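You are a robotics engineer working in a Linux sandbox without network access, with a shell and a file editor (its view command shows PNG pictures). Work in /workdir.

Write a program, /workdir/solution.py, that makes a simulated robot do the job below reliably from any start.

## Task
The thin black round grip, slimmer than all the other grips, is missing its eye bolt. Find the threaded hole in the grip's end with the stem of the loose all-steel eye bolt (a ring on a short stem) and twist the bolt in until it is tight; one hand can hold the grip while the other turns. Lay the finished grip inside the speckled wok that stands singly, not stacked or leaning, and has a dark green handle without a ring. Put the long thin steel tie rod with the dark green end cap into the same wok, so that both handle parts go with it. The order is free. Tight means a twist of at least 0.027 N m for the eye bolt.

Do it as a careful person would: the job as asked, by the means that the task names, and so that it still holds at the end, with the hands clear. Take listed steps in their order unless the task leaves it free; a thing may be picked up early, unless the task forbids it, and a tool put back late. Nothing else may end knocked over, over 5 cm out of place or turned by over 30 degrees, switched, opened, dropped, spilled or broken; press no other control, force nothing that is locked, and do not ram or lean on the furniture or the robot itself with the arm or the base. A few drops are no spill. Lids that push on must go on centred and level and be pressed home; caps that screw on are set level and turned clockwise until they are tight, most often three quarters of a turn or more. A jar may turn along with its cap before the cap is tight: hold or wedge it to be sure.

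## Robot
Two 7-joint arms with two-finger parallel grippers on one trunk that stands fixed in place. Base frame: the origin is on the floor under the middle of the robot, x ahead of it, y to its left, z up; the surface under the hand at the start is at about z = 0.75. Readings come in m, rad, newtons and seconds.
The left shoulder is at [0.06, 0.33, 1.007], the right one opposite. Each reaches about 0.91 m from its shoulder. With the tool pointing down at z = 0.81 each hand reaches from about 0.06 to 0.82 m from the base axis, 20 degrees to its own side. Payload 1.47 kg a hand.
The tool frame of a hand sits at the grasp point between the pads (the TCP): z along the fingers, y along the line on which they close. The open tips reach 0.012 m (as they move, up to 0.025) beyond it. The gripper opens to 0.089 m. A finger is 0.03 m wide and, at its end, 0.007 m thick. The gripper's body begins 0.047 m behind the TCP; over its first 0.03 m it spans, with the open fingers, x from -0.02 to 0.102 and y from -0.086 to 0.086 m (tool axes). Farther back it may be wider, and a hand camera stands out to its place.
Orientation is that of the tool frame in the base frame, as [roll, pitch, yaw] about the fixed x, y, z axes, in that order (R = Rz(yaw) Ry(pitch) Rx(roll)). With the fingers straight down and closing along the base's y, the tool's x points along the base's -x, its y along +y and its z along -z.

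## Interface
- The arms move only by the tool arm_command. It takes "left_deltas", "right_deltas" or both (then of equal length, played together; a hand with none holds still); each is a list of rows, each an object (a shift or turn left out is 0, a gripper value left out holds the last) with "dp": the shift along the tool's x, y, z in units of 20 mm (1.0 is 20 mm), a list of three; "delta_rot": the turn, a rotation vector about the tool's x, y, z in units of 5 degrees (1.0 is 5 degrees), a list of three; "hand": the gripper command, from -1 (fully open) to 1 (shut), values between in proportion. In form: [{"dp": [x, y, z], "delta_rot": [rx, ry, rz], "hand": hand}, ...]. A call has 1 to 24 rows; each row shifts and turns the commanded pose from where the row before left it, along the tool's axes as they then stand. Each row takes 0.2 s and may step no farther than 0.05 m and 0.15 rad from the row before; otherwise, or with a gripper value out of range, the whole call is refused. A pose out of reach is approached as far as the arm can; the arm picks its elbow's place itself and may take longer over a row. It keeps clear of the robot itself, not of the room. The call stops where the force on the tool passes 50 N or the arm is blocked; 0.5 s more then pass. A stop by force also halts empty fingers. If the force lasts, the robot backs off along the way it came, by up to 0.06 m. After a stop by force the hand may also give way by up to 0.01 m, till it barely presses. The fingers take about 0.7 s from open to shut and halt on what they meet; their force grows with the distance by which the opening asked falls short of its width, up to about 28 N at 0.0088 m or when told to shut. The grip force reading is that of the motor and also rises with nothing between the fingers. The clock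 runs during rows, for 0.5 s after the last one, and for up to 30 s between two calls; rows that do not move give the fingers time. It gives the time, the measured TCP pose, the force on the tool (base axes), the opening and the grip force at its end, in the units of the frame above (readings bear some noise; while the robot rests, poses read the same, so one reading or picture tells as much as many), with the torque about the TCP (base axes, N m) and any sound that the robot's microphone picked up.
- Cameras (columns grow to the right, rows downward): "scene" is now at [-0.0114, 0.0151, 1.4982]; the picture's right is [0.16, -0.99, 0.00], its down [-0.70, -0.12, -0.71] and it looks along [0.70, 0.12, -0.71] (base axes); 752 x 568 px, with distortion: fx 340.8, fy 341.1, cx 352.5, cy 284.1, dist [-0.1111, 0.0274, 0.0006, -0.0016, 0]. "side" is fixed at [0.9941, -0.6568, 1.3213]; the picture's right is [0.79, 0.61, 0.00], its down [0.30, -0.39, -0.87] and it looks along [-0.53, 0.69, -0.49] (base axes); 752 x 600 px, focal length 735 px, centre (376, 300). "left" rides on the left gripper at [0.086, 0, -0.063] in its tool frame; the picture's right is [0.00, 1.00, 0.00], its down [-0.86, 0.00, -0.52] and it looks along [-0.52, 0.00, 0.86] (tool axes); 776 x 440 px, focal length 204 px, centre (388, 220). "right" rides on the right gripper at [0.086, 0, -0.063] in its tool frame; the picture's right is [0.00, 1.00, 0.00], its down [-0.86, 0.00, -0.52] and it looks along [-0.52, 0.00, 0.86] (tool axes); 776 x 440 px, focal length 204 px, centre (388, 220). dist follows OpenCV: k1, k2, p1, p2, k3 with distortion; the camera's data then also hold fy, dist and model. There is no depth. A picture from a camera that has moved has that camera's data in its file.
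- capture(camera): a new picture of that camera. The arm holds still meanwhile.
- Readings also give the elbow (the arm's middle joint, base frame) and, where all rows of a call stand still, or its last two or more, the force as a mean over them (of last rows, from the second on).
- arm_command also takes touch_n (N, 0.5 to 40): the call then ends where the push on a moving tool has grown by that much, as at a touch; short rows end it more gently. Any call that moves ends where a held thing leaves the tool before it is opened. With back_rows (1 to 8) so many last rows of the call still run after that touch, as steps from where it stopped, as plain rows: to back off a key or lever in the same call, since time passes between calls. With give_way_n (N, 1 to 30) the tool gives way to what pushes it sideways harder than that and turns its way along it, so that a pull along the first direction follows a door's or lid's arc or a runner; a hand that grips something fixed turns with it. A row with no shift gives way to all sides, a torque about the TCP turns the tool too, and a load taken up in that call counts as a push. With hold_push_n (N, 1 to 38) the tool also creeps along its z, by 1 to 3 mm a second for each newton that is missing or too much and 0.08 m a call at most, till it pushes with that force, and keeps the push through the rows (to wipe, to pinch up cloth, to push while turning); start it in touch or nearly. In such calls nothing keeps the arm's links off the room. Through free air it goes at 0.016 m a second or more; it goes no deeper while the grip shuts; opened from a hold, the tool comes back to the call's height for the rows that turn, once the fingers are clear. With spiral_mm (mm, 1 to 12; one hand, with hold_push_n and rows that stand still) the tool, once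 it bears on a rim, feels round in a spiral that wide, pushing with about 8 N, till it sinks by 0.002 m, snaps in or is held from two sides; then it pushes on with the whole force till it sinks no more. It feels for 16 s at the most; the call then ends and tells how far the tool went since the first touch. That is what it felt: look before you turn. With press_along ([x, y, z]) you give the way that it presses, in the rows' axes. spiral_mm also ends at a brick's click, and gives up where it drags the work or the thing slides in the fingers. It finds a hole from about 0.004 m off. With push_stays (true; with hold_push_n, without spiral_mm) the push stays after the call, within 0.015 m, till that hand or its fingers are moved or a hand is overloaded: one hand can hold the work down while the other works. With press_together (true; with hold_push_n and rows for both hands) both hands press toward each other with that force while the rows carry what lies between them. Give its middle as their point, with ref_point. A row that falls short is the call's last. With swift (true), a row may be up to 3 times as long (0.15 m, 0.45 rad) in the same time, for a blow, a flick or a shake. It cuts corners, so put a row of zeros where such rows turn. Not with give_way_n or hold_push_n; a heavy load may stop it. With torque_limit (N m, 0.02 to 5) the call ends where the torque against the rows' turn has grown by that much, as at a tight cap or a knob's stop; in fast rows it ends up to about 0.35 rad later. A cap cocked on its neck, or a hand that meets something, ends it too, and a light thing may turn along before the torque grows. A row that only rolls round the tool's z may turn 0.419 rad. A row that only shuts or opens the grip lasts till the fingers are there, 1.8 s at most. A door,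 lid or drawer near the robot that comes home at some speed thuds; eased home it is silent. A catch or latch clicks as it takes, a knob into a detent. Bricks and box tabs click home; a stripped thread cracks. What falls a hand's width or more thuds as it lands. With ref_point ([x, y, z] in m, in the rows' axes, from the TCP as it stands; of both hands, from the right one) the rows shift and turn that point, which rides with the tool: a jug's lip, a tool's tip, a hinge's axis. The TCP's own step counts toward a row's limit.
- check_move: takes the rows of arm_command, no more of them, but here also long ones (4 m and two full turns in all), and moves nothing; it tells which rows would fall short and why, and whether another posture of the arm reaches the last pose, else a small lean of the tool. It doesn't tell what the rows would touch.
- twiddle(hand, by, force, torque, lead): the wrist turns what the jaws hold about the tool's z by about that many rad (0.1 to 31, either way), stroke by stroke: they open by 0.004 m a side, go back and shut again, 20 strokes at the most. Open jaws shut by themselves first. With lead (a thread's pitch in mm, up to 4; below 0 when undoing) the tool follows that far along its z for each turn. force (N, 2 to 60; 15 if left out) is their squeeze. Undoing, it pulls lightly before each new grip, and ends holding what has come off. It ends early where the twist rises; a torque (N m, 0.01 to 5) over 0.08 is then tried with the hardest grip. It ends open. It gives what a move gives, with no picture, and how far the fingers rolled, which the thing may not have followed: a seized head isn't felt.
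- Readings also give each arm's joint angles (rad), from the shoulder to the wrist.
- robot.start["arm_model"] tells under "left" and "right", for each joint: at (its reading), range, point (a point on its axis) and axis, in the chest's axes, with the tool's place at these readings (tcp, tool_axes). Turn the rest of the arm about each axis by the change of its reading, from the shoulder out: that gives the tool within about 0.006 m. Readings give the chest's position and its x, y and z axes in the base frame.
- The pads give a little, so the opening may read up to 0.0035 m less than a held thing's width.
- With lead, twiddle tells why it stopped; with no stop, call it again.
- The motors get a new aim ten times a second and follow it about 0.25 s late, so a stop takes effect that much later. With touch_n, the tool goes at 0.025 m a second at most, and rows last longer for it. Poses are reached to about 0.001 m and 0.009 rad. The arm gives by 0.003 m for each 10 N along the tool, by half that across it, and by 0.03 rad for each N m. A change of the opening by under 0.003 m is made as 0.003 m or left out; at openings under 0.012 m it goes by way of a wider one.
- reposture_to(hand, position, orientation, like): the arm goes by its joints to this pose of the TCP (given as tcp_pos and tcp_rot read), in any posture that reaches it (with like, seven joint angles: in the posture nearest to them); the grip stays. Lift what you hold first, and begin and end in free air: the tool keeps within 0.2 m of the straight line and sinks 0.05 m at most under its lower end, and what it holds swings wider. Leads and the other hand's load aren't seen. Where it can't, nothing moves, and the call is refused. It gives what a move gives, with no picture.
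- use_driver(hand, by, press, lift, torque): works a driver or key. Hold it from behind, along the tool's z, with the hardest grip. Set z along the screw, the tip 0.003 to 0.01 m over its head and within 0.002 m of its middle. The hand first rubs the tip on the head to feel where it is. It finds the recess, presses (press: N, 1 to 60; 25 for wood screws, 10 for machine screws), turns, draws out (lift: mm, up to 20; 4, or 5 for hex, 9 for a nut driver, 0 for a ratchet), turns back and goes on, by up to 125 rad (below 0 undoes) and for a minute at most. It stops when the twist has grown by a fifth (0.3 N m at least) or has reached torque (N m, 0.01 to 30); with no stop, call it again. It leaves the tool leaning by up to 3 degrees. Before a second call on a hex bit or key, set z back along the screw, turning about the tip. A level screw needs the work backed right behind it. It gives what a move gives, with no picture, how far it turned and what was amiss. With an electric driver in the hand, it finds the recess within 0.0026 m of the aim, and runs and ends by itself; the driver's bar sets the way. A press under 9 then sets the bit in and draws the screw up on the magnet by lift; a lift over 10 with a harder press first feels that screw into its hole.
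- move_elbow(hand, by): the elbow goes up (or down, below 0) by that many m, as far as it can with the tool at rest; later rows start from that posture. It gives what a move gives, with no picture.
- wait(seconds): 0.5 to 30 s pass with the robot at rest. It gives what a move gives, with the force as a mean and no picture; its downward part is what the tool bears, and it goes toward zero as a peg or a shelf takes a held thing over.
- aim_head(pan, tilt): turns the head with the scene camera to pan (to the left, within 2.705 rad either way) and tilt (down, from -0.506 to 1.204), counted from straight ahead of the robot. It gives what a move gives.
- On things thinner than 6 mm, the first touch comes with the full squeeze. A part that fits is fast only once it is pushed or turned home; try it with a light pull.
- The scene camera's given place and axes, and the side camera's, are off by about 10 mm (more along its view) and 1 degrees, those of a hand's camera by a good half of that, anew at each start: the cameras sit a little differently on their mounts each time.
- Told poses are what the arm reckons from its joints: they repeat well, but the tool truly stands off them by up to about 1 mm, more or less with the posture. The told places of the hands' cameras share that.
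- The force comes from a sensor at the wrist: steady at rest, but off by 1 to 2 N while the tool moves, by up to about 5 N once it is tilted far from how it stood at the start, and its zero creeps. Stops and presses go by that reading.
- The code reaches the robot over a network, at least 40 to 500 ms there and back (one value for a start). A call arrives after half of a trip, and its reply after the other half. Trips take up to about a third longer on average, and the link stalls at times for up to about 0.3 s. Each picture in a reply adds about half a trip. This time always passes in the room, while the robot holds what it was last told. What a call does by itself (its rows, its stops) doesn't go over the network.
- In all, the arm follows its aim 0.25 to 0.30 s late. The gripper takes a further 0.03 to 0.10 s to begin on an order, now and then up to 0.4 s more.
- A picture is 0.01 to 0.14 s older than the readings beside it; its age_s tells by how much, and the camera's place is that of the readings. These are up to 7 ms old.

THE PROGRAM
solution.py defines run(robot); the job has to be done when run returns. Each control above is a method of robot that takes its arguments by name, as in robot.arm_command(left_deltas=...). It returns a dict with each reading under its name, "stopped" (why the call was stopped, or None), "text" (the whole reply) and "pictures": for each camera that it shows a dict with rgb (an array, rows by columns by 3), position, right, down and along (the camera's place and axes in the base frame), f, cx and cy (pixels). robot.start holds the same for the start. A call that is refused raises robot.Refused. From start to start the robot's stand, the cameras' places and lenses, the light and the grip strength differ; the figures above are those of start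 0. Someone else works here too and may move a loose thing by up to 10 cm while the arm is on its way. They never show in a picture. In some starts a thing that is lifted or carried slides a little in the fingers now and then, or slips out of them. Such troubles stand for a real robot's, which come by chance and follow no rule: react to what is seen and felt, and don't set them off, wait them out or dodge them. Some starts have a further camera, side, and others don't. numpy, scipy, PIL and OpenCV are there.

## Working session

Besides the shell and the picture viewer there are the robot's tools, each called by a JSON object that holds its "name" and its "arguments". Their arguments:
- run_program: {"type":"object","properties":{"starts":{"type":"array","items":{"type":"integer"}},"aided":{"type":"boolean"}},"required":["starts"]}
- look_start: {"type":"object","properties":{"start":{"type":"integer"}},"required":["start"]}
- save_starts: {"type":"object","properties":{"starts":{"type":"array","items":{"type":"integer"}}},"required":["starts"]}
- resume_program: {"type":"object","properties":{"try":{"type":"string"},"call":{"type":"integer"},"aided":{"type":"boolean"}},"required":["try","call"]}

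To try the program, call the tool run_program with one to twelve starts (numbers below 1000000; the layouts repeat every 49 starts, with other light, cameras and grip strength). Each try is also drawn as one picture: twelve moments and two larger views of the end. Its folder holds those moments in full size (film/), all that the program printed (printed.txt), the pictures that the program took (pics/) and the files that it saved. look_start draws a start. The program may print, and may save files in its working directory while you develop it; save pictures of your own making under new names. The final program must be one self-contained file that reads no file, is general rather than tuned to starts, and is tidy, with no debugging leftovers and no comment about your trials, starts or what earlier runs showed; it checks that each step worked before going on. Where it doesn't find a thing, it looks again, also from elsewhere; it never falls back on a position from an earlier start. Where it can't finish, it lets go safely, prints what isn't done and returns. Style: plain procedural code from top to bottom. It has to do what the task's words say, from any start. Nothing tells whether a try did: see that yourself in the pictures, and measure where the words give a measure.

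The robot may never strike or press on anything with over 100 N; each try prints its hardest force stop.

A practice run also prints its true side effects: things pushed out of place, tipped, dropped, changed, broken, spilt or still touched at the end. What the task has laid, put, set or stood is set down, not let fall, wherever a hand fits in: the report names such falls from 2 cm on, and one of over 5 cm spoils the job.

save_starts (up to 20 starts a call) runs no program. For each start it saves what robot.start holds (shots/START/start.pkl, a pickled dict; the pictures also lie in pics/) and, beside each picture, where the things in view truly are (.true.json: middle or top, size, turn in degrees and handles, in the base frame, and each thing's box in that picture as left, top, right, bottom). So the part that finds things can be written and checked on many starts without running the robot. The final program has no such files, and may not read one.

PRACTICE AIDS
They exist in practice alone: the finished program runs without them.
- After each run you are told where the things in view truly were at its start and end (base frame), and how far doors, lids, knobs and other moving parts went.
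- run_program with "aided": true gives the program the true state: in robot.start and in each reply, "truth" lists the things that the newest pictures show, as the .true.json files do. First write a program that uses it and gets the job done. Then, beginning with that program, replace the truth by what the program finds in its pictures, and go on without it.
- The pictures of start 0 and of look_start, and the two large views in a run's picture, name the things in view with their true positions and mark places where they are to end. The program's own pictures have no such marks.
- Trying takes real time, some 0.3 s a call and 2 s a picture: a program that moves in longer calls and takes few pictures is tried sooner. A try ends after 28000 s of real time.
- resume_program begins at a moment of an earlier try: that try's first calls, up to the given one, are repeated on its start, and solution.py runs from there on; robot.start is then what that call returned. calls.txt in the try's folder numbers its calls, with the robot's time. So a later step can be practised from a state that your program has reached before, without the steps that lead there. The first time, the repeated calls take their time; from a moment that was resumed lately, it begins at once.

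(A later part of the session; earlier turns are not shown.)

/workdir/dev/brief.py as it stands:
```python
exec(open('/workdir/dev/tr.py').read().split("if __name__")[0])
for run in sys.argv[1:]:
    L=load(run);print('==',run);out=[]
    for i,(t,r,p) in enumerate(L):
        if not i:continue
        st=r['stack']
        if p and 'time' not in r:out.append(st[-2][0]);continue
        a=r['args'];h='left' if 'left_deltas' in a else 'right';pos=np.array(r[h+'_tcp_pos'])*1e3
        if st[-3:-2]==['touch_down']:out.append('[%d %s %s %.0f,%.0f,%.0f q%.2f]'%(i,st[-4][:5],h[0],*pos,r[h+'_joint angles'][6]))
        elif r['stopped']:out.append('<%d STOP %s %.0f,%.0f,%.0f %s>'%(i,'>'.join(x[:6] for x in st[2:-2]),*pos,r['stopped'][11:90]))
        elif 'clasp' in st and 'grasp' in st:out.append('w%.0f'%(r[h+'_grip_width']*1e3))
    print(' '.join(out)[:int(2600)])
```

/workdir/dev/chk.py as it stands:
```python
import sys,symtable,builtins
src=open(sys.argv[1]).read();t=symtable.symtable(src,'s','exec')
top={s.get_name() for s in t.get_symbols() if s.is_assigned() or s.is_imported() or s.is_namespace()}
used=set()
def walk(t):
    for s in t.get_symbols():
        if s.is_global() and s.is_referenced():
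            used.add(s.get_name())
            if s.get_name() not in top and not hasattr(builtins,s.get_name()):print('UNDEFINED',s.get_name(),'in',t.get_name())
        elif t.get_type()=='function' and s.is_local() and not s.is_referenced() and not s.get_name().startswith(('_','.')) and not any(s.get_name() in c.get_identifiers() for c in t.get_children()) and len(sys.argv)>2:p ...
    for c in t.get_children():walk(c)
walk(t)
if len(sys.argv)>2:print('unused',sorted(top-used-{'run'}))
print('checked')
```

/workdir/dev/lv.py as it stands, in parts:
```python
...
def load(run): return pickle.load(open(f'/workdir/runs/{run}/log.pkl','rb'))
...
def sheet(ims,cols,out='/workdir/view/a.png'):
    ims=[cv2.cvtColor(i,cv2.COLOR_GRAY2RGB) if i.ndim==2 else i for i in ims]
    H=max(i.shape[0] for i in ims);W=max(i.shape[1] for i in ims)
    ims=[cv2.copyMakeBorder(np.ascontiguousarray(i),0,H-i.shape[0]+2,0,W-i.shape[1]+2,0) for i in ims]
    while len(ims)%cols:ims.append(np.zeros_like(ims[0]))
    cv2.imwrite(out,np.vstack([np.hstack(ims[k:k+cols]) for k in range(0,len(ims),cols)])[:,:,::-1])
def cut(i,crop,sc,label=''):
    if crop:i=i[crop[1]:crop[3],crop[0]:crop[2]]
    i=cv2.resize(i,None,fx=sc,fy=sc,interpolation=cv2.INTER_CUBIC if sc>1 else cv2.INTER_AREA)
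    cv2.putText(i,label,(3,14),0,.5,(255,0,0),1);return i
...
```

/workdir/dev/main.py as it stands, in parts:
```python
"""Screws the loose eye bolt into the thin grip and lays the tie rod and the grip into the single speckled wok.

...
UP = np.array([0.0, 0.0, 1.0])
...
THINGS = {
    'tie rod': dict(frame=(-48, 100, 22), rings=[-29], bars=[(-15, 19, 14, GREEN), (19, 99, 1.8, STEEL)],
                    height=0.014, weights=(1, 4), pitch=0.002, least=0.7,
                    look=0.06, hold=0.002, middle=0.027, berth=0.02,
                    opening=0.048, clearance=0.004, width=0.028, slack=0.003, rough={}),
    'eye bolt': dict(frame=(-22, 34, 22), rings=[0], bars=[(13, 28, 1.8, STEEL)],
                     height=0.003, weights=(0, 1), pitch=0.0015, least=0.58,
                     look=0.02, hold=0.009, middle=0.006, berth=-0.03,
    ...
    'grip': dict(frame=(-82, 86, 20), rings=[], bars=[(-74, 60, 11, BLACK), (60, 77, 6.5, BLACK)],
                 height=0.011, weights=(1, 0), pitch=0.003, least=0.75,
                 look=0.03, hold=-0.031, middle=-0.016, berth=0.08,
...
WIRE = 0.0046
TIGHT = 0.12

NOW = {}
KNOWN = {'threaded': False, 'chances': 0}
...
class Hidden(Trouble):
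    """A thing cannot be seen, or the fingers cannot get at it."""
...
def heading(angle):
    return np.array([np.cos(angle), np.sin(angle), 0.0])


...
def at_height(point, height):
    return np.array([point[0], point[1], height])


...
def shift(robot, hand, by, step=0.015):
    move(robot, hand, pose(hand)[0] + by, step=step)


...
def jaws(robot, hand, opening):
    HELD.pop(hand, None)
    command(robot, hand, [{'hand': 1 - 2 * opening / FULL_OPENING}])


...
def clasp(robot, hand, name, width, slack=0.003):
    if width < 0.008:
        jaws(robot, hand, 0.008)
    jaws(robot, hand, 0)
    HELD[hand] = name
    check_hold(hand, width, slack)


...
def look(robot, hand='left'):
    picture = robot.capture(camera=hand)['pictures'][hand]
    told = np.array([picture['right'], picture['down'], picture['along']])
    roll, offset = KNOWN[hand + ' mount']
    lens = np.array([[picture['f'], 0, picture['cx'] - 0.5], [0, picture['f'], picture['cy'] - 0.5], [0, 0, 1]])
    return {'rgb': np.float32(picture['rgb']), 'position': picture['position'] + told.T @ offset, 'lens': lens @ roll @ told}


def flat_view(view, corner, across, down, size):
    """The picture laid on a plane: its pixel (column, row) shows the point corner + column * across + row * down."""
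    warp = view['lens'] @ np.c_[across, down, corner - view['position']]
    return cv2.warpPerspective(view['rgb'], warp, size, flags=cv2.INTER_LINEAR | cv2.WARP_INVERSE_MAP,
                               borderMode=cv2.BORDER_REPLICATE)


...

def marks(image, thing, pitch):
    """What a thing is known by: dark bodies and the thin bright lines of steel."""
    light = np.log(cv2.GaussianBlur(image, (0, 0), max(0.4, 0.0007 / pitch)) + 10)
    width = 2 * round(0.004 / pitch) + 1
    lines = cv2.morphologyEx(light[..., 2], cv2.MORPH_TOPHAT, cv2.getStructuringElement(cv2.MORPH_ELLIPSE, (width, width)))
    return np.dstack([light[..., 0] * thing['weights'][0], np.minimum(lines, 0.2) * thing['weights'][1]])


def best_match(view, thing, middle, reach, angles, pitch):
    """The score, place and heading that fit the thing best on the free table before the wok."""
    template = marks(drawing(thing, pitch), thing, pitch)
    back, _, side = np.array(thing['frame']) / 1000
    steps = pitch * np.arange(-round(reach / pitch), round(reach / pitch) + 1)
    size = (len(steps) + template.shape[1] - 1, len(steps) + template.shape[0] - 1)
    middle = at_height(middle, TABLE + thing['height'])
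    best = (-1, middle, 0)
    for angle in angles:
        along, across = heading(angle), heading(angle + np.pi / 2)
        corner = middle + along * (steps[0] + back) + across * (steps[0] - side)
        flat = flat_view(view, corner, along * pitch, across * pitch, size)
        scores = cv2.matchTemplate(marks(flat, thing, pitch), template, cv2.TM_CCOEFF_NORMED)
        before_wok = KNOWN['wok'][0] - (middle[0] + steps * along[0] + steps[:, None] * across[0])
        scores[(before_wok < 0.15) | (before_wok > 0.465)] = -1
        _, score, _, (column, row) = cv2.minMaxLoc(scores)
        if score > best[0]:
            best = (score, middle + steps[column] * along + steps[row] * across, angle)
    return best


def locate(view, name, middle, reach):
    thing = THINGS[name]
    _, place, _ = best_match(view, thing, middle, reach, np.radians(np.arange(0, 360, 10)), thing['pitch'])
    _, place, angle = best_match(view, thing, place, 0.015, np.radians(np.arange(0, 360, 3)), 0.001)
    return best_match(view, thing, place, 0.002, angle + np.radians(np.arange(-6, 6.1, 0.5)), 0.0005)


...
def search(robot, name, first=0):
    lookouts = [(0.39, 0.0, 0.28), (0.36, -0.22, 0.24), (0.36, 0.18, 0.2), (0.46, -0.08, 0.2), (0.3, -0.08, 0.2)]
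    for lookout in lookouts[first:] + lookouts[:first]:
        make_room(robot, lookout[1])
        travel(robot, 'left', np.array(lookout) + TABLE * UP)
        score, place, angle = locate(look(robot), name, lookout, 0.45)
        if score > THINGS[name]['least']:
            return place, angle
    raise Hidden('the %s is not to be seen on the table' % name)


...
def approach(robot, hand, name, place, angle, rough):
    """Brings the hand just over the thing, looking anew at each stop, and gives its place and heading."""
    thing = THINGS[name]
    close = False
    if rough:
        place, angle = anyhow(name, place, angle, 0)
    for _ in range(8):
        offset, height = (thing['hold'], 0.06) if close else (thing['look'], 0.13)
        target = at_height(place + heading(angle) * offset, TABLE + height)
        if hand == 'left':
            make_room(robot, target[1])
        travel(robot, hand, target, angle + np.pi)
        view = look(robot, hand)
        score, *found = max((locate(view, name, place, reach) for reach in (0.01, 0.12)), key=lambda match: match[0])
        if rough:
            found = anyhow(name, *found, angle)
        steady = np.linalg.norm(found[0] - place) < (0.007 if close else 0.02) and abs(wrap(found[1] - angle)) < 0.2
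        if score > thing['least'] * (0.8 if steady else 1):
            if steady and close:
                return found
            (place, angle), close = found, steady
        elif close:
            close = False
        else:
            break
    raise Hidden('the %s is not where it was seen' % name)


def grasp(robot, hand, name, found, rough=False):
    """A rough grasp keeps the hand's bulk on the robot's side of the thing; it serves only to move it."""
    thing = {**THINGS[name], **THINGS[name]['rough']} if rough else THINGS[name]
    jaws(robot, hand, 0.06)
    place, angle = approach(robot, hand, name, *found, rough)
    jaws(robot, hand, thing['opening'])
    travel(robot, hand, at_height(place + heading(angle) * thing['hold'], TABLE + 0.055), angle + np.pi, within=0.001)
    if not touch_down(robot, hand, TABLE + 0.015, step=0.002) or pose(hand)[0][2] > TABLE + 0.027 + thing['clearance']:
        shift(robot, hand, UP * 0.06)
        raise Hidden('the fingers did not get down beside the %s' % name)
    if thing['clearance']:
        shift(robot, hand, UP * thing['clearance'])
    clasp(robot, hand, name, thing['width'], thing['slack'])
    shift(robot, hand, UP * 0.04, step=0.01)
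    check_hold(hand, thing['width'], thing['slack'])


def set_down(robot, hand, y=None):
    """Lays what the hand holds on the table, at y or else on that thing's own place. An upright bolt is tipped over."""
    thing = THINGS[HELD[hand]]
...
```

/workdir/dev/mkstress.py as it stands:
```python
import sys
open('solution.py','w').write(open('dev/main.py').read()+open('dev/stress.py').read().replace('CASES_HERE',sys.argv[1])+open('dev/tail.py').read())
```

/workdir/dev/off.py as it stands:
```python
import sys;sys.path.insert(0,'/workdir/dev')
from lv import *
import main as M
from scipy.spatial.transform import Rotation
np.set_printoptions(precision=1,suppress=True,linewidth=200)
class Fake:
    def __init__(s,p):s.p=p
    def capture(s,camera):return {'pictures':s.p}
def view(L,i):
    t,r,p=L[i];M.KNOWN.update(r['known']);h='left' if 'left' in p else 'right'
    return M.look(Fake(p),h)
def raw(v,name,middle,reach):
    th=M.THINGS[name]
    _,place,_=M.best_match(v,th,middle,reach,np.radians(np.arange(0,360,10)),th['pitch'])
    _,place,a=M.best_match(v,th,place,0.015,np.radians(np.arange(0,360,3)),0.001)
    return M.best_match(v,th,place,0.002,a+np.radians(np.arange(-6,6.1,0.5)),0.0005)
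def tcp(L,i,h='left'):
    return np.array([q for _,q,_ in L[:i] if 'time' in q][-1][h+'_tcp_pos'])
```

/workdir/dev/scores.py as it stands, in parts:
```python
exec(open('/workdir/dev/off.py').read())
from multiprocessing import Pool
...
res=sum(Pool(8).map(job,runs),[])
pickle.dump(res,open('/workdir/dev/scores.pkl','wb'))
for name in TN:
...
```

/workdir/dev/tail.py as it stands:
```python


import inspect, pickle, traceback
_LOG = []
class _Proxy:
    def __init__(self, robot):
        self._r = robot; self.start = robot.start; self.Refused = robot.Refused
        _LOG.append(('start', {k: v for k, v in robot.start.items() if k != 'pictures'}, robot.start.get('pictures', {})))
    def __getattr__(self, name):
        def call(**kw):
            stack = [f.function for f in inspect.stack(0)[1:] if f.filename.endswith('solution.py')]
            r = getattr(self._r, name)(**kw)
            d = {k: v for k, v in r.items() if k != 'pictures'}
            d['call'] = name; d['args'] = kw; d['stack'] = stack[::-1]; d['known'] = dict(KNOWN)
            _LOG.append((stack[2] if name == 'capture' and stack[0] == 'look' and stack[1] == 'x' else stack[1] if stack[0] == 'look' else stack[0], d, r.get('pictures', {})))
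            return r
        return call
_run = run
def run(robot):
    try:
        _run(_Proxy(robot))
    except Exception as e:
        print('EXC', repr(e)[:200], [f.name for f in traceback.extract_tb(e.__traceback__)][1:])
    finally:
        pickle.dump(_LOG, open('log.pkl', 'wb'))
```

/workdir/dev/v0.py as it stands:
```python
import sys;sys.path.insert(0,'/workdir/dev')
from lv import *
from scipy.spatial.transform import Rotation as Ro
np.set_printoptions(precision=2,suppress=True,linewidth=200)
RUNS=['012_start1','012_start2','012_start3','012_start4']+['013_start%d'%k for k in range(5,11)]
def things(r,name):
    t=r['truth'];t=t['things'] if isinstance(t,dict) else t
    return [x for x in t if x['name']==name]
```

```bash
cd /workdir && python3 - <<'E'
import pickle
res=pickle.load(open('dev/scores.pkl','rb'))
print([(o[0][4:],o[3]) for o in res if o[2]=='tie rod' and o[1]<14])
print(sorted([(o[3],o[0],o[1],o[4]) for o in res if o[2]=='eye bolt' and o[4]>15 and o[1]>14 and not o[0].startswith('019')])[::-1][:8])
print(sorted([(o[3],o[0],o[1]) for o in res if o[2]=='grip' and o[4]<15])[:8])
s=open('dev/main.py').read()
def rep(a,b):
    global s
    assert s.count(a)==1,(s.count(a),a)
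    s=s.replace(a,b)
rep('''    for lookout in lookouts[first:] + lookouts[:first]:
''','''    matches = []
    for lookout in lookouts[first:] + lookouts[:first]:
''')
rep('''        score, place, angle = locate(look(robot), name, lookout, 0.45)
        if score > THINGS[name]['least']:
            return place, angle
    raise Hidden('the %s is not to be seen on the table' % name)
''','''        matches.append(locate(look(robot), name, lookout, 0.45))
        if matches[-1][0] > THINGS[name]['least']:
            break
    score, place, angle = max(matches, key=lambda match: match[0])
    if score < THINGS[name]['least'] * FAINT:
        raise Hidden('the %s is not to be seen on the table' % name)
    return place, angle
''')
rep("(0.8 if steady else 1)","(FAINT if steady else 1)")
rep("TIGHT = 0.12\n","TIGHT = 0.12\nFAINT = 0.82\n")
rep('''    clasp(robot, hand, name, thing['width'], thing['slack'])
''','''    try:
        clasp(robot, hand, name, thing['width'], thing['slack'])
    except Trouble:
        jaws(robot, hand, thing['opening'])
        shift(robot, hand, UP * 0.06)
        raise Hidden('the fingers did not close on the %s' % name)
''')
open('dev/main.py','w').write(s)
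E
python3 dev/mkstress.py "{
(0,1):[('grip',-0.398,0.08,180),('grip',-0.25,0.1,170),('grip',-0.24,-0.2,90),('grip',-0.33,0.2,-25),('grip',-0.44,-0.2,-80),('grip',-0.24,-0.25,-140)],
(2,1):[('grip',-0.26,0.03,180),('grip',-0.23,0.0,60),('grip',-0.36,-0.075,90),('eye bolt',-0.25,-0.2,20),('eye bolt',-0.42,0.25,-120)],
(1,2):[('grip',-0.318,-0.084,0),('eye bolt',-0.3,0.0,0)],
(1,0):[('eye bolt',-0.3,-0.3,50),('grip',-0.35,-0.31,-30)],
}" && python3 dev/chk.py solution.py
```

```text
[('start14', 0.87), ('start16', 0.91), ('start17', 0.9), ('start18', 0.91), ('start19', 0.91), ('start20', 0.89), ('start19', 0.92), ('start21', 0.88), ('start22', 0.9), ('start23', 0.91), ('start24', 0.92), ('start25', 0.9), ('start26', 0.89), ('start27', 0.89), ('start28', 0.9), ('start29', 0.91), ('start30', 0.91), ('start31', 0.91), ('start28', 0.9), ('start29', 0.91), ('start30', 0.91), ('start31', 0.92)]
[(0.55, '018_start27', 97, 157), (0.55, '018_start24', 88, 177), (0.53, '018_start24', 65, 216), (0.53, '017_start19', 125, 24), (0.52, '017_start19', 131, 278), (0.52, '017_start16', 64, 240), (0.51, '018_start25', 261, 237), (0.5, '017_start19', 84, 307)]
[(0.79, '017_start19', 127), (0.79, '017_start19', 131), (0.79, '017_start19', 134), (0.8, '017_start19', 123), (0.82, '018_start27', 62), (0.82, '018_start27', 97), (0.83, '018_start27', 46), (0.85, '017_start18', 63)]
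checked
```

{"name": "run_program", "arguments": {"starts": [22,21,26,30], "aided": true}}

```text
start 22: the program ran to its end; ended at 1069 s after 554 calls; force stops 0; side effects: none; picture: runs/020_start22/film.png
truly, at the start (base frame, m): thin round grip middle [0.306, -0.105, 0.761], turned -90.0 degrees; wok top [0.687, 0.098, 0.753], turned -74.0 degrees; handle tie rod middle [0.392, 0.113, 0.764], turned -90.0 degrees; speckled wok middle [0.687, 0.098, 0.794], turned -74.0 degrees; tie rod end cap middle [0.365, 0.113, 0.764], slid to 0.0002 (shut 0.0, open 0.08); nut middle [0.628, 0.245, 0.815], turned 16.0 degrees; wok handle middle [0.622, 0.33, 0.811], turned -74.0 degrees; eye bolt middle [0.369, -0.01, 0.752], turned -90.0 degrees; screwdriver middle [0.692, 0.128, 0.773], turned 6.0 degrees; eye bolt middle [0.588, -0.238, 0.796], turned -90.0 degrees
truly, at the end (base frame, m): thin round grip middle [0.449, 0.188, 0.761], turned -100.0 degrees; wok top [0.687, 0.098, 0.753], turned -74.0 degrees; handle tie rod middle [0.653, 0.089, 0.767], turned 2.0 degrees; speckled wok middle [0.687, 0.098, 0.794], turned -74.0 degrees; eye bolt middle [0.369, -0.01, 0.752], turned -90.0 degrees; eye bolt middle [0.601, -0.189, 0.77], turned -90.0 degrees; patterned rag middle [0.631, -0.072, 0.752], its own corners [[0.563, -0.086, 0.755], [0.57, -0.05, 0.753], [0.694, -0.059, 0.753], [0.688, -0.095, 0.755]], 41% lying open; eye bolt middle [0.588, -0.238, 0.796], turned -90.0 degrees; tie rod end cap middle [0.654, 0.062, 0.767], slid to 0.0001 (shut 0.0, open 0.08); eye bolt middle [0.607, -0.255, 0.77], turned -90.0 degrees; wok handle middle [0.697, -0.18, 0.793], turned -175.0 degrees; thick round grip middle [0.673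, -0.238, 0.796], turned -90.0 degrees; thick round grip middle [0.687, -0.189, 0.77], turned -90.0 degrees; eye bolt middle [0.589, -0.288, 0.77], turned -90.0 degrees; eyeless round grip middle [0.67, -0.222, 0.77], turned -90.0 degrees; steel tray middle [0.675, -0.238, 0.772], turned -90.0 degrees
truly, parts that move: tie rod end cap slides from 0 (shut) to 80 (open) mm: 0.2 at the start, 0.1 to 0.2 on the way, 0.1 at the end
CASE ('grip', -0.398, 0.08, 180) True 92
CASE ('grip', -0.25, 0.1, 170) True 163
Setback: the grip is not where it was seen
Setback: the grip is not where it was seen
Setback: the grip is not where it was seen
CASE ('grip', -0.24, -0.2, 90) False 396
Setback: the grip is not where it was seen
Setback: the left hand cannot reach its aim
Setback: the left hand cannot reach its aim
CASE ('grip', -0.33, 0.2, -25) False 600
Setback: the left hand cannot reach its aim
Setback: the left hand cannot reach its aim
Setback: the left hand cannot reach its aim
CASE ('grip', -0.44, -0.2, -80) False 746
Setback: the left hand cannot reach its aim
Setback: the left hand cannot reach its aim
Setback: the left hand cannot reach its aim
CASE ('grip', -0.24, -0.25, -140) False 913
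Setback: the left hand cannot reach its aim
Setback: the left hand cannot reach its aim
Setback: the left hand cannot reach its aim
LAST grip False 1069

start 21: the program ran to its end; ended at 424 s after 208 calls; force stops 0; side effects: none; picture: runs/020_start21/film.png
truly, at the start (base frame, m): thin round grip middle [0.406, -0.105, 0.761], turned -90.0 degrees; wok top [0.787, 0.098, 0.753], turned -75.0 degrees; handle tie rod middle [0.492, 0.113, 0.764], turned -90.0 degrees; speckled wok middle [0.787, 0.098, 0.794], turned -75.0 degrees; tie rod end cap middle [0.465, 0.113, 0.764], slid to 0.0002 (shut 0.0, open 0.08); eye bolt middle [0.469, -0.01, 0.752], turned -90.0 degrees; wok handle middle [0.723, 0.329, 0.811], turned -74.0 degrees; nut middle [0.761, 0.255, 0.815], turned 16.0 degrees
truly, at the end (base frame, m): thin round grip middle [0.471, 0.171, 0.761], turned -90.0 degrees; wok top [0.787, 0.098, 0.753], turned -75.0 degrees; handle tie rod middle [0.759, 0.097, 0.767], turned -1.0 degrees; speckled wok middle [0.787, 0.098, 0.794], turned -75.0 degrees; eye bolt middle [0.433, 0.119, 0.752], turned 73.0 degrees; wok handle middle [0.723, 0.33, 0.811], turned -74.0 degrees; nut middle [0.761, 0.255, 0.815], turned 16.0 degrees; tie rod end cap middle [0.759, 0.07, 0.767], slid to 0.0 (shut 0.0, open 0.08); screwdriver middle [0.792, 0.127, 0.773], turned 5.0 degrees; patterned rag middle [0.731, -0.072, 0.752], its own corners [[0.663, -0.086, 0.755], [0.67, -0.05, 0.753], [0.794, -0.059, 0.753], [0.788, -0.095, 0.755]], 41% lying open
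truly, parts that move: tie rod end cap slides from 0 (shut) to 80 (open) mm: 0.2 at the start, 0 to 0.2 on the way, 0 at the end
CASE ('grip', -0.26, 0.03, 180) True 104
CASE ('grip', -0.23, 0.0, 60) True 171
CASE ('grip', -0.36, -0.075, 90) True 205
CASE ('eye bolt', -0.25, -0.2, 20) True 239
CASE ('eye bolt', -0.42, 0.25, -120) True 273
Setback: the left hand was stopped on its way
Setback: the left hand was stopped on its way
Setback: the left hand cannot reach its aim
LAST eye bolt False 361
LAST grip True 424

start 26: the program ran to its end; ended at 332 s after 193 calls; force stops 0; side effects: none; picture: runs/020_start26/film.png
truly, at the start (base frame, m): thin round grip middle [0.356, -0.055, 0.761], turned -90.0 degrees; wok top [0.737, 0.148, 0.753], turned -75.0 degrees; handle tie rod middle [0.442, 0.163, 0.764], turned -90.0 degrees; speckled wok middle [0.737, 0.148, 0.794], turned -75.0 degrees; eye bolt middle [0.419, 0.04, 0.752], turned -90.0 degrees; tie rod end cap middle [0.415, 0.163, 0.764], slid to 0.0002 (shut 0.0, open 0.08); eye bolt middle [0.638, -0.188, 0.796], turned -90.0 degrees; nut middle [0.679, 0.295, 0.815], turned 16.0 degrees; wok handle middle [0.673, 0.379, 0.811], turned -74.0 degrees; eye bolt middle [0.651, -0.139, 0.77], turned -90.0 degrees
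truly, at the end (base frame, m): thin round grip middle [0.424, 0.228, 0.761], turned -90.0 degrees; wok top [0.737, 0.148, 0.753], turned -75.0 degrees; handle tie rod middle [0.705, 0.147, 0.767], turned 2.0 degrees; speckled wok middle [0.737, 0.148, 0.794], turned -75.0 degrees; eye bolt middle [0.403, 0.118, 0.752], turned -88.0 degrees; nut middle [0.679, 0.295, 0.815], turned 16.0 degrees; wok handle middle [0.673, 0.38, 0.811], turned -74.0 degrees; tie rod end cap middle [0.706, 0.12, 0.767], slid to 0.0001 (shut 0.0, open 0.08); screwdriver middle [0.744, 0.177, 0.772], turned 9.0 degrees; patterned rag middle [0.681, -0.022, 0.752], its own corners [[0.613, -0.036, 0.755], [0.62, 0.0, 0.753], [0.744, -0.009, 0.753], [0.738, -0.045, 0.755]], 41% lying open; bare wok middle [0.72, -0.424, 0.849], turned 108.0 degrees; bare wok middle [0.72, -0.424, 0.842], turned 90.0 degrees; bare wok middle [0.72, -0.424, 0.834], turned 126.0 degrees
truly, parts that move: tie rod end cap slides from 0 (shut) to 80 (open) mm: 0.2 at the start, 0.1 to 0.2 on the way, 0.1 at the end
CASE ('grip', -0.318, -0.084, 0) True 90
Setback: the fingers did not get down beside the eye bolt
Setback: the fingers did not get down beside the eye bolt
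Setback: the fingers did not get down beside the eye bolt
CASE ('eye bolt', -0.3, 0.0, 0) False 201
LAST eye bolt True 299
LAST grip True 332

start 30: the program ran to its end; ended at 399 s after 180 calls; force stops 0; side effects: none; picture: runs/020_start30/film.png
truly, at the start (base frame, m): thin round grip middle [0.356, -0.155, 0.761], turned -90.0 degrees; wok top [0.737, 0.048, 0.753], turned -75.0 degrees; handle tie rod middle [0.442, 0.063, 0.764], turned -90.0 degrees; speckled wok middle [0.737, 0.048, 0.794], turned -75.0 degrees; eye bolt middle [0.419, -0.06, 0.752], turned -90.0 degrees; tie rod end cap middle [0.415, 0.063, 0.764], slid to 0.0002 (shut 0.0, open 0.08); eye bolt middle [0.638, -0.288, 0.796], turned -90.0 degrees; eye bolt middle [0.651, -0.239, 0.77], turned -90.0 degrees; nut middle [0.679, 0.195, 0.815], turned 16.0 degrees
truly, at the end (base frame, m): thin round grip middle [0.429, 0.128, 0.761], turned 90.0 degrees; wok top [0.737, 0.048, 0.753], turned -75.0 degrees; handle tie rod middle [0.71, 0.046, 0.767], turned 1.0 degrees; speckled wok middle [0.737, 0.048, 0.794], turned -75.0 degrees; eye bolt middle [0.407, 0.018, 0.752], turned 92.0 degrees; nut middle [0.679, 0.195, 0.815], turned 16.0 degrees; wok handle middle [0.673, 0.28, 0.811], turned -74.0 degrees; tie rod end cap middle [0.711, 0.019, 0.767], slid to 0.0008 (shut 0.0, open 0.08); screwdriver middle [0.745, 0.076, 0.772], turned 6.0 degrees; patterned rag middle [0.681, -0.122, 0.752], its own corners [[0.613, -0.136, 0.755], [0.62, -0.1, 0.753], [0.744, -0.109, 0.753], [0.738, -0.145, 0.755]], 41% lying open; eye bolt middle [0.639, -0.338, 0.77], turned -90.0 degrees; eye bolt middle [0.638, -0.288, 0.796], turned -90.0 degrees; bare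 wok middle [0.72, -0.524, 0.849], turned 108.0 degrees; bare wok middle [0.72, -0.524, 0.842], turned 90.0 degrees; bare wok middle [0.72, -0.524, 0.834], turned 126.0 degrees
truly, parts that move: tie rod end cap slides from 0 (shut) to 80 (open) mm: 0.2 at the start, 0.2 to 0.8 on the way, 0.8 at the end
CASE ('eye bolt', -0.3, -0.3, 50) True 100
CASE ('grip', -0.35, -0.31, -30) True 136
LAST eye bolt True 361
LAST grip True 398
```

```bash
cd /workdir && python3 dev/brief.py 020_start22 | cut -c1-900;  python3 dev/brief.py 020_start21 020_start30 | cut -c600-; python3 - <<'E'
exec(open('/workdir/dev/off.py').read())
L=load('020_start22');idx=[i for i,(t,r,p) in enumerate(L) if p and i>78][:12];ims=[];prev=None
for i in idx:
    s,p,a=M.locate(view(L,i),'grip',tcp(L,i),0.45 if L[i][0]=='search' else 0.12)
    print(i,L[i][0],round(s,2),p*1e3,round(np.degrees(a)),tcp(L,i)*1e3,[(x['centre'],x['yaw']) for x in L[i][1]['truth'] if x['name']=='thin round grip'])
    ims.append(cut(L[i][2]['left']['rgb'],(150,0,626,330),0.7,str(i)))
sheet(ims,4)
E
```

```text
== 020_start22
g g f s a a [18 grasp l 366,113,773 q-2.58] w28 l [27 lay_i l 654,63,780 q-1.25] s a a [39 grasp l 271,-105,773 q-1.98] w22 [46 _put l 317,169,776 q0.55] s a a a a a a [71 grasp l 266,169,774 q-2.25] w22 [78 _put l 465,184,777 q0.06] s s s s s a a a a a a a a s s s s s a s s s s s a a a a a a a a s s s s s a s s s s s a a a a a a a a s s s s s a s s s s s a a a a a a a a s s s s s a s s a a a a a a a a s s a a a a a a a a s s a a a a a a a a s s s s s a a a a a a a a s s a a a a a a a a s s a a a a a a a a s s a a a a a a a a s s a a a a a a a a s s a a a a a a a a s s a a a a a a a a

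the tool; the commanded pose is now the > s a a [164 grasp l 370,308,774 q0.50] w29 <167 STOP persis>again>set_do>travel>move 450,83,856 row 13 (left hand): the held thing left the tool; the commanded pose is now the> s a a [179 grasp l 437,117,792 q2.45] s a a a [199 grasp l 423,-11,774 q-1.64] w22 [205 set_d l 439,176,790 q2.62] [206 set_d l 439,176,777 q2.62]

-3.00] w29 [159 set_d l 413,19,788 q-2.52] [160 set_d l 413,18,776 q-2.53] s a a [172 grasp l 368,-15,774 q-3.04] w22 [177 set_d l 396,127,791 q-2.61] [178 set_d l 396,128,777 q-2.61]
83 search 0.7 [395.1 430.9 761. ] 0 [ 390.6   -0.6 1030.3] [([0.449, 0.188, 0.761], -100.0)]
85 search 0.74 [447.9 176.2 761. ] 170 [ 359.7 -220.5  989.6] [([0.449, 0.188, 0.761], -100.0)]
87 search 0.67 [441.5 605.8 761. ] 66 [358.5 180.5 949.3] [([0.449, 0.188, 0.761], -100.0)]
89 search 0.7 [449.3 178.6 761. ] 169 [460.5 -80.2 949. ] [([0.449, 0.188, 0.761], -100.0)]
91 search 0.71 [446.2 176.8 761. ] 170 [299.8 -80.2 950.6] [([0.449, 0.188, 0.761], -100.0)]
95 approach 0.81 [449.6 186.4 761. ] 170 [419.3 181.1 880.5] [([0.449, 0.188, 0.761], -100.0)]
97 approach 0.78 [423.1 191.4 761. ] 170 [480.3 181.8 810.6] [([0.449, 0.188, 0.761], -100.0)]
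99 approach 0.8 [450.1 186.7 761. ] 170 [392.9 196.3 879.7] [([0.449, 0.188, 0.761], -100.0)]
101 approach 0.81 [449.6 186.5 761. ] 170 [421.  191.5 879.1] [([0.449, 0.188, 0.761], -100.0)]
103 approach 0.78 [421.4 191.4 761. ] 170 [480.4 180.5 810.2] [([0.449, 0.188, 0.761], -100.0)]
105 approach 0.81 [450.1 186.5 761. ] 170 [391.1 197.4 880. ] [([0.449, 0.188, 0.761], -100.0)]
107 approach 0.8 [450.2 185.3 761. ] 170 [421.4 191.9 879.9] [([0.449, 0.188, 0.761], -100.0)]
```

View /workdir/view/a.png

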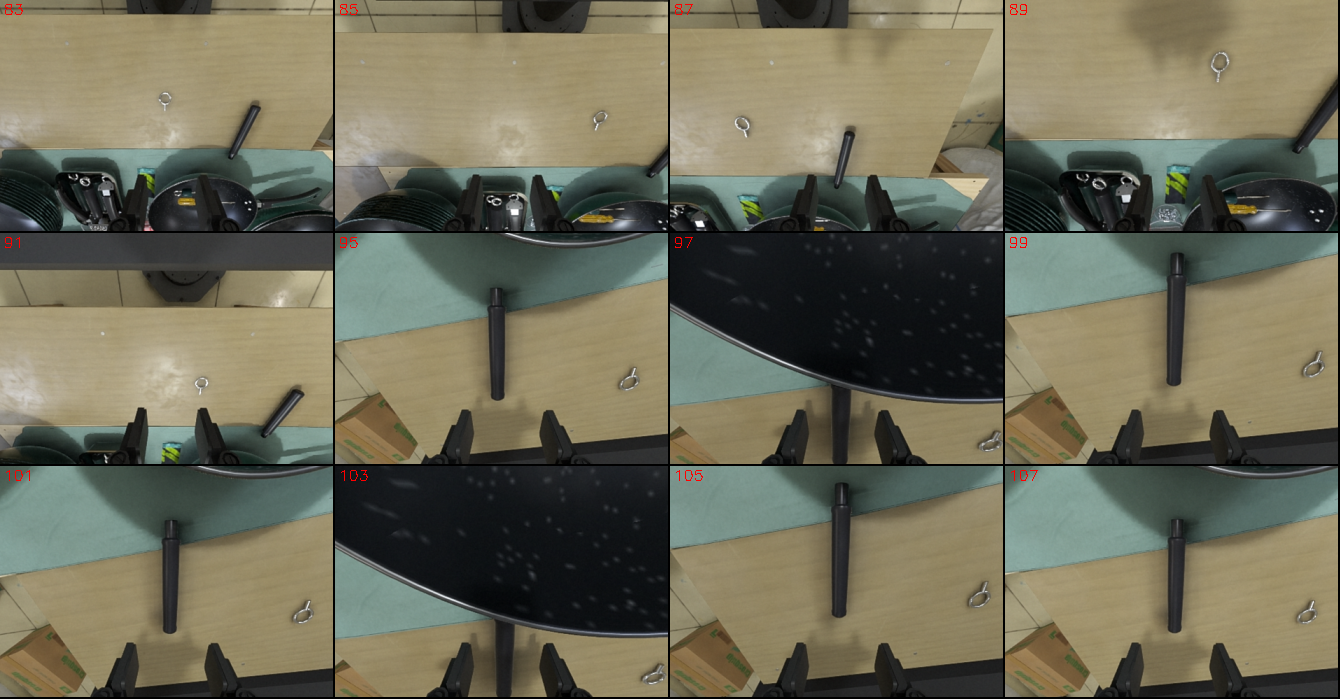

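```bash
cd /workdir && python3 dev/tr.py 020_start21 179 190 | sed 's/run>persist>//' | cut -c1-170; cp dev/main.py dev/main_v20.py; python3 - <<'E'
s=open('dev/main.py').read()
def rep(a,b):
    global s
    assert s.count(a)==1,(s.count(a),a)
    s=s.replace(a,b)
a=s.index('def marks');b=s.index('def best_match')
s=s[:a]+'''def marks(image, thing, pitch):
    """What a thing is known by: bodies darker than both their sides, and the thin bright lines of steel."""
    light = np.log(cv2.GaussianBlur(image, (0, 0), max(0.4, 0.0007 / pitch)) + 10)
    bodies = cv2.morphologyEx(light[..., thing['channel']], cv2.MORPH_BLACKHAT, np.ones((2 * round(0.019 / pitch) + 1, 1)))
    width = 2 * round(0.004 / pitch) + 1
    lines = cv2.morphologyEx(light[..., 2], cv2.MORPH_TOPHAT, cv2.getStructuringElement(cv2.MORPH_ELLIPSE, (width, width)))
    return np.dstack([np.minimum(bodies, 0.7) * thing['weights'][0], np.minimum(lines, 0.2) * thing['weights'][1]])


'''+s[b:]
rep("height=0.014, weights=(1, 4)","height=0.014, channel=0, weights=(1, 3)")
rep("height=0.003, weights","height=0.003, channel=0, weights")
rep("height=0.011, weights","height=0.011, channel=1, weights")
open('dev/main.py','w').write(s)
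E
cat > dev/gs.py <<'E'
exec(open('/workdir/dev/off.py').read())
from multiprocessing import Pool
cv2.setNumThreads(1)
CASES=[('020_start22',[83,85,87,89,91,95,97,99],-10),('020_start22',range(47,70),180),('018_start25',[440,443,445,448],180),('019_start28',[65],-90),('017_start19',[63,67,69],0),
('018_start21',range(60,72),0),('018_start22',range(60,72),0),('018_start23',range(60,72),0),('018_start26',range(60,72),0),('018_start29',range(60,72),0),('017_start14',range(60,72),0),('017_start18',range(60,72),0)]
def job(c):
    L=load(c[0]);out=[]
    for i in c[1]:
        t,r,p=L[i]
        if not p or 'time' in r:continue
        v=view(L,i);th=M.THINGS['grip']
        T=[np.array(x['centre']) for x in r['truth'] if x['name']=='thin round grip']
        if not T:continue
        s,pl,a=M.locate(v,'grip',tcp(L,i),0.45 if t=='search' else 0.12)
        s2=M.best_match(v,th,pl,0.012,a+np.pi+np.radians([-1,0,1]),0.001)[0]-M.best_match(v,th,pl,0.012,a+np.radians([-1,0,1]),0.001)[0]
        d=T[0]-pl
        out.append('%s%d %.2f/%.3f d%.0f,%.0f%s'%(t[0],i,s,-s2,d@M.heading(a)*1e3,d@M.heading(a+np.pi/2)*1e3,'' if np.cos(a-np.radians(c[2]))>0 else ' FLIP'))
    return c[0]+' '+' | '.join(out)
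print('\n'.join(Pool(2).map(job,CASES)))
E
time python3 dev/gs.py
```

```text
179 356.1 again>pick_bolt>pick>grasp>touch_dow l 437.0 117.0 791.5 F[ 0.2 -0.1  1.2] Tz0.00 w41.1 q2.45 row 9 (left hand): the force on the tool changed by 
180 357.6 again>pick_bolt>pick>grasp>shift>move l 436.9 116.7 852.0 F[0.1 0.  0.4] Tz-0.01 w41.1 q2.44  
181 359.3 again>pick_bolt>pick>search>travel>move l 454.3 -39.8 928.0 F[ 0.4 -0.5  0.3] Tz0.00 w41.1 q3.06  ['left hand out of reach, approached as far as the arm can: ro
182 360.2 again>pick_bolt>pick>search>travel>move l 454.1 -39.6 928.0 F[ 0.4 -0.4  0.3] Tz0.00 w41.1 q3.06  ['left hand out of reach, approached as far as the arm can: ro
183 361.0 again>pick_bolt>pick>search>travel>move l 454.1 -39.6 927.9 F[ 0.3 -0.3  0.4] Tz-0.01 w41.1 q3.06  ['left hand out of reach, approached as far as the arm can: r
184 364.7 again>pick>search>travel>move l 433.1 -26.2 963.1 F[ 0.2 -0.3  0.2] Tz0.00 w41.1 q0.95  
185 368.3 again>pick>search>travel>move l 411.1 -12.8 995.6 F[ 0.2 -0.2  0.6] Tz-0.01 w41.1 q-1.15  
186 372.0 again>pick>search>travel>move l 390.3 -0.3 1029.9 F[ 0.4 -0.1  0.1] Tz0.00 w41.1 q-3.06  
187 again>pick>search>look capture
188 374.9 again>pick>grasp>jaws l 390.5 0.2 1030.1 F[ 0.5 -0.3  0.4] Tz0.00 w60.3 q-3.06  
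189 379.0 again>pick>grasp>approach>travel>move l 404.5 -4.0 955.1 F[ 0.3 -0.5  0.3] Tz0.00 w60.3 q-0.84  
190 383.0 again>pick>grasp>approach>travel>move l 418.9 -8.1 880.6 F[ 0.3 -0.3  0.3] Tz0.00 w60.3 q1.47  
020_start22 s83 0.71/0.014 d55,-241 | s85 0.81/-0.004 d8,13 | s87 0.84/0.009 d-17,0 FLIP | s89 0.68/0.022 d2,9 | s91 0.79/0.005 d10,12 | a95 0.94/0.016 d2,1 | a97 0.86/0.006 d-21,-1 FLIP | a99 0.93/0.015 d1,1
020_start22 s51 0.92/0.059 d-1,-1 | a55 0.91/0.010 d1,-1 | a58 0.93/0.013 d2,0 | a60 0.91/0.005 d-10,-0 FLIP | a63 0.91/0.007 d1,-2 | a66 0.92/0.010 d2,0 | a68 0.91/0.009 d-10,0 FLIP
018_start25 a440 0.93/0.041 d-2,0 | a443 0.90/0.018 d3,2 | a445 0.91/0.009 d2,1 | a448 0.93/0.036 d-1,0
019_start28 s65 0.69/0.015 d-29,-270 FLIP
017_start19 s63 0.90/0.046 d2,-2 | a67 0.96/0.064 d1,1 | a69 0.76/0.027 d2,2
018_start21 s63 0.89/0.047 d-0,-1 | a67 0.95/0.063 d-1,0 | a69 0.59/0.040 d-27,-11 FLIP | a71 0.89/0.070 d-1,1
018_start22 s63 0.93/0.030 d4,-2 | a66 0.43/0.037 d214,111 FLIP | a69 0.96/0.065 d1,0 | a71 0.92/0.006 d-0,0
018_start23 s65 0.93/0.034 d1,-0 | a69 0.96/0.062 d1,1 | a71 0.92/0.012 d-6,1
018_start26 s64 0.94/0.029 d-0,-2 | a68 0.95/0.064 d-1,-1 | a70 0.91/0.003 d-10,0 FLIP
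018_start29 s64 0.94/0.035 d2,-2 | a68 0.96/0.060 d0,-0 | a70 0.92/0.007 d-5,-0
017_start14 s66 0.96/0.051 d-2,-1 | a70 0.96/0.061 d-2,-0
017_start18 s63 0.88/0.057 d-1,-2 | a67 0.96/0.064 d-1,0 | a69 0.92/0.007 d-1,-0
real	0m31.297s
user	0m51.174s
sys	0m1.346s
```

```bash
cd /workdir && python3 - <<'E'
exec(open('/workdir/dev/off.py').read())
L=load('020_start22');ims=[]
for i in (83,85,87):
    v=view(L,i);w=M.KNOWN['wok']
    f=M.flat_view(v,M.at_height(w+[-0.1,0.6,0],0.75),[0,-0.002,0],[-0.002,0,0],(700,210)).astype(np.uint8).copy()
    for k in range(-8,7):cv2.putText(f,'|%d'%k,(int((0.6-k/10)/0.002)-2,205),0,.4,(255,0,0))
    ims.append(f)
sheet(ims,1)
E
sed -i "s/np.minimum(bodies, 0.7) \* thing/light[..., thing['channel']] * thing/" dev/main.py; python3 dev/gs.py
```

```text
020_start22 s83 0.63/0.013 d59,-240 | s85 0.77/0.005 d-0,-12 FLIP | s87 0.71/0.080 d-20,-0 FLIP | s89 0.74/0.004 d1,9 | s91 0.74/0.018 d-1,-12 FLIP | a95 0.86/0.010 d1,-1 FLIP | a97 0.78/0.084 d-25,-1 FLIP | a99 0.86/0.009 d1,-1 FLIP
020_start22 s51 0.90/0.052 d-1,-1 | a55 0.83/0.103 d-17,1 FLIP | a58 0.76/0.013 d-12,-0 FLIP | a60 0.85/0.013 d-14,-0 FLIP | a63 0.82/0.104 d-17,2 FLIP | a66 0.76/0.016 d-12,-0 FLIP | a68 0.86/0.017 d-15,0 FLIP
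018_start25 a440 0.85/0.073 d-10,-0 FLIP | a443 0.75/0.076 d-15,-2 FLIP | a445 0.85/0.005 d2,1 | a448 0.85/0.078 d-10,-0 FLIP
019_start28 s65 0.79/0.018 d-4,4 FLIP
017_start19 s63 0.84/0.027 d3,-2 | a67 0.85/0.100 d1,1 | a69 0.80/0.035 d4,2
018_start21 s63 0.83/0.032 d1,-1 | a67 0.83/0.107 d0,0 | a69 0.55/0.025 d-64,6 | a71 0.86/0.057 d-1,1
018_start22 s63 0.89/0.011 d4,-2 | a66 0.54/0.056 d265,56 FLIP | a69 0.83/0.106 d2,0 | a71 0.87/0.018 d4,0
018_start23 s65 0.88/0.014 d2,-0 | a69 0.84/0.103 d2,1 | a71 0.88/0.000 d7,1
018_start26 s64 0.88/0.090 d-0,-2 | a68 0.80/0.111 d-1,-1 | a70 0.85/0.009 d7,-1
018_start29 s64 0.89/0.015 d3,-2 | a68 0.85/0.097 d1,-0 | a70 0.87/0.003 d-12,-0 FLIP
017_start14 s66 0.92/0.077 d-2,-1 | a70 0.88/0.090 d-1,-0
017_start18 s63 0.82/0.034 d0,-2 | a67 0.85/0.104 d-0,0 | a69 0.88/0.001 d-11,1 FLIP
```

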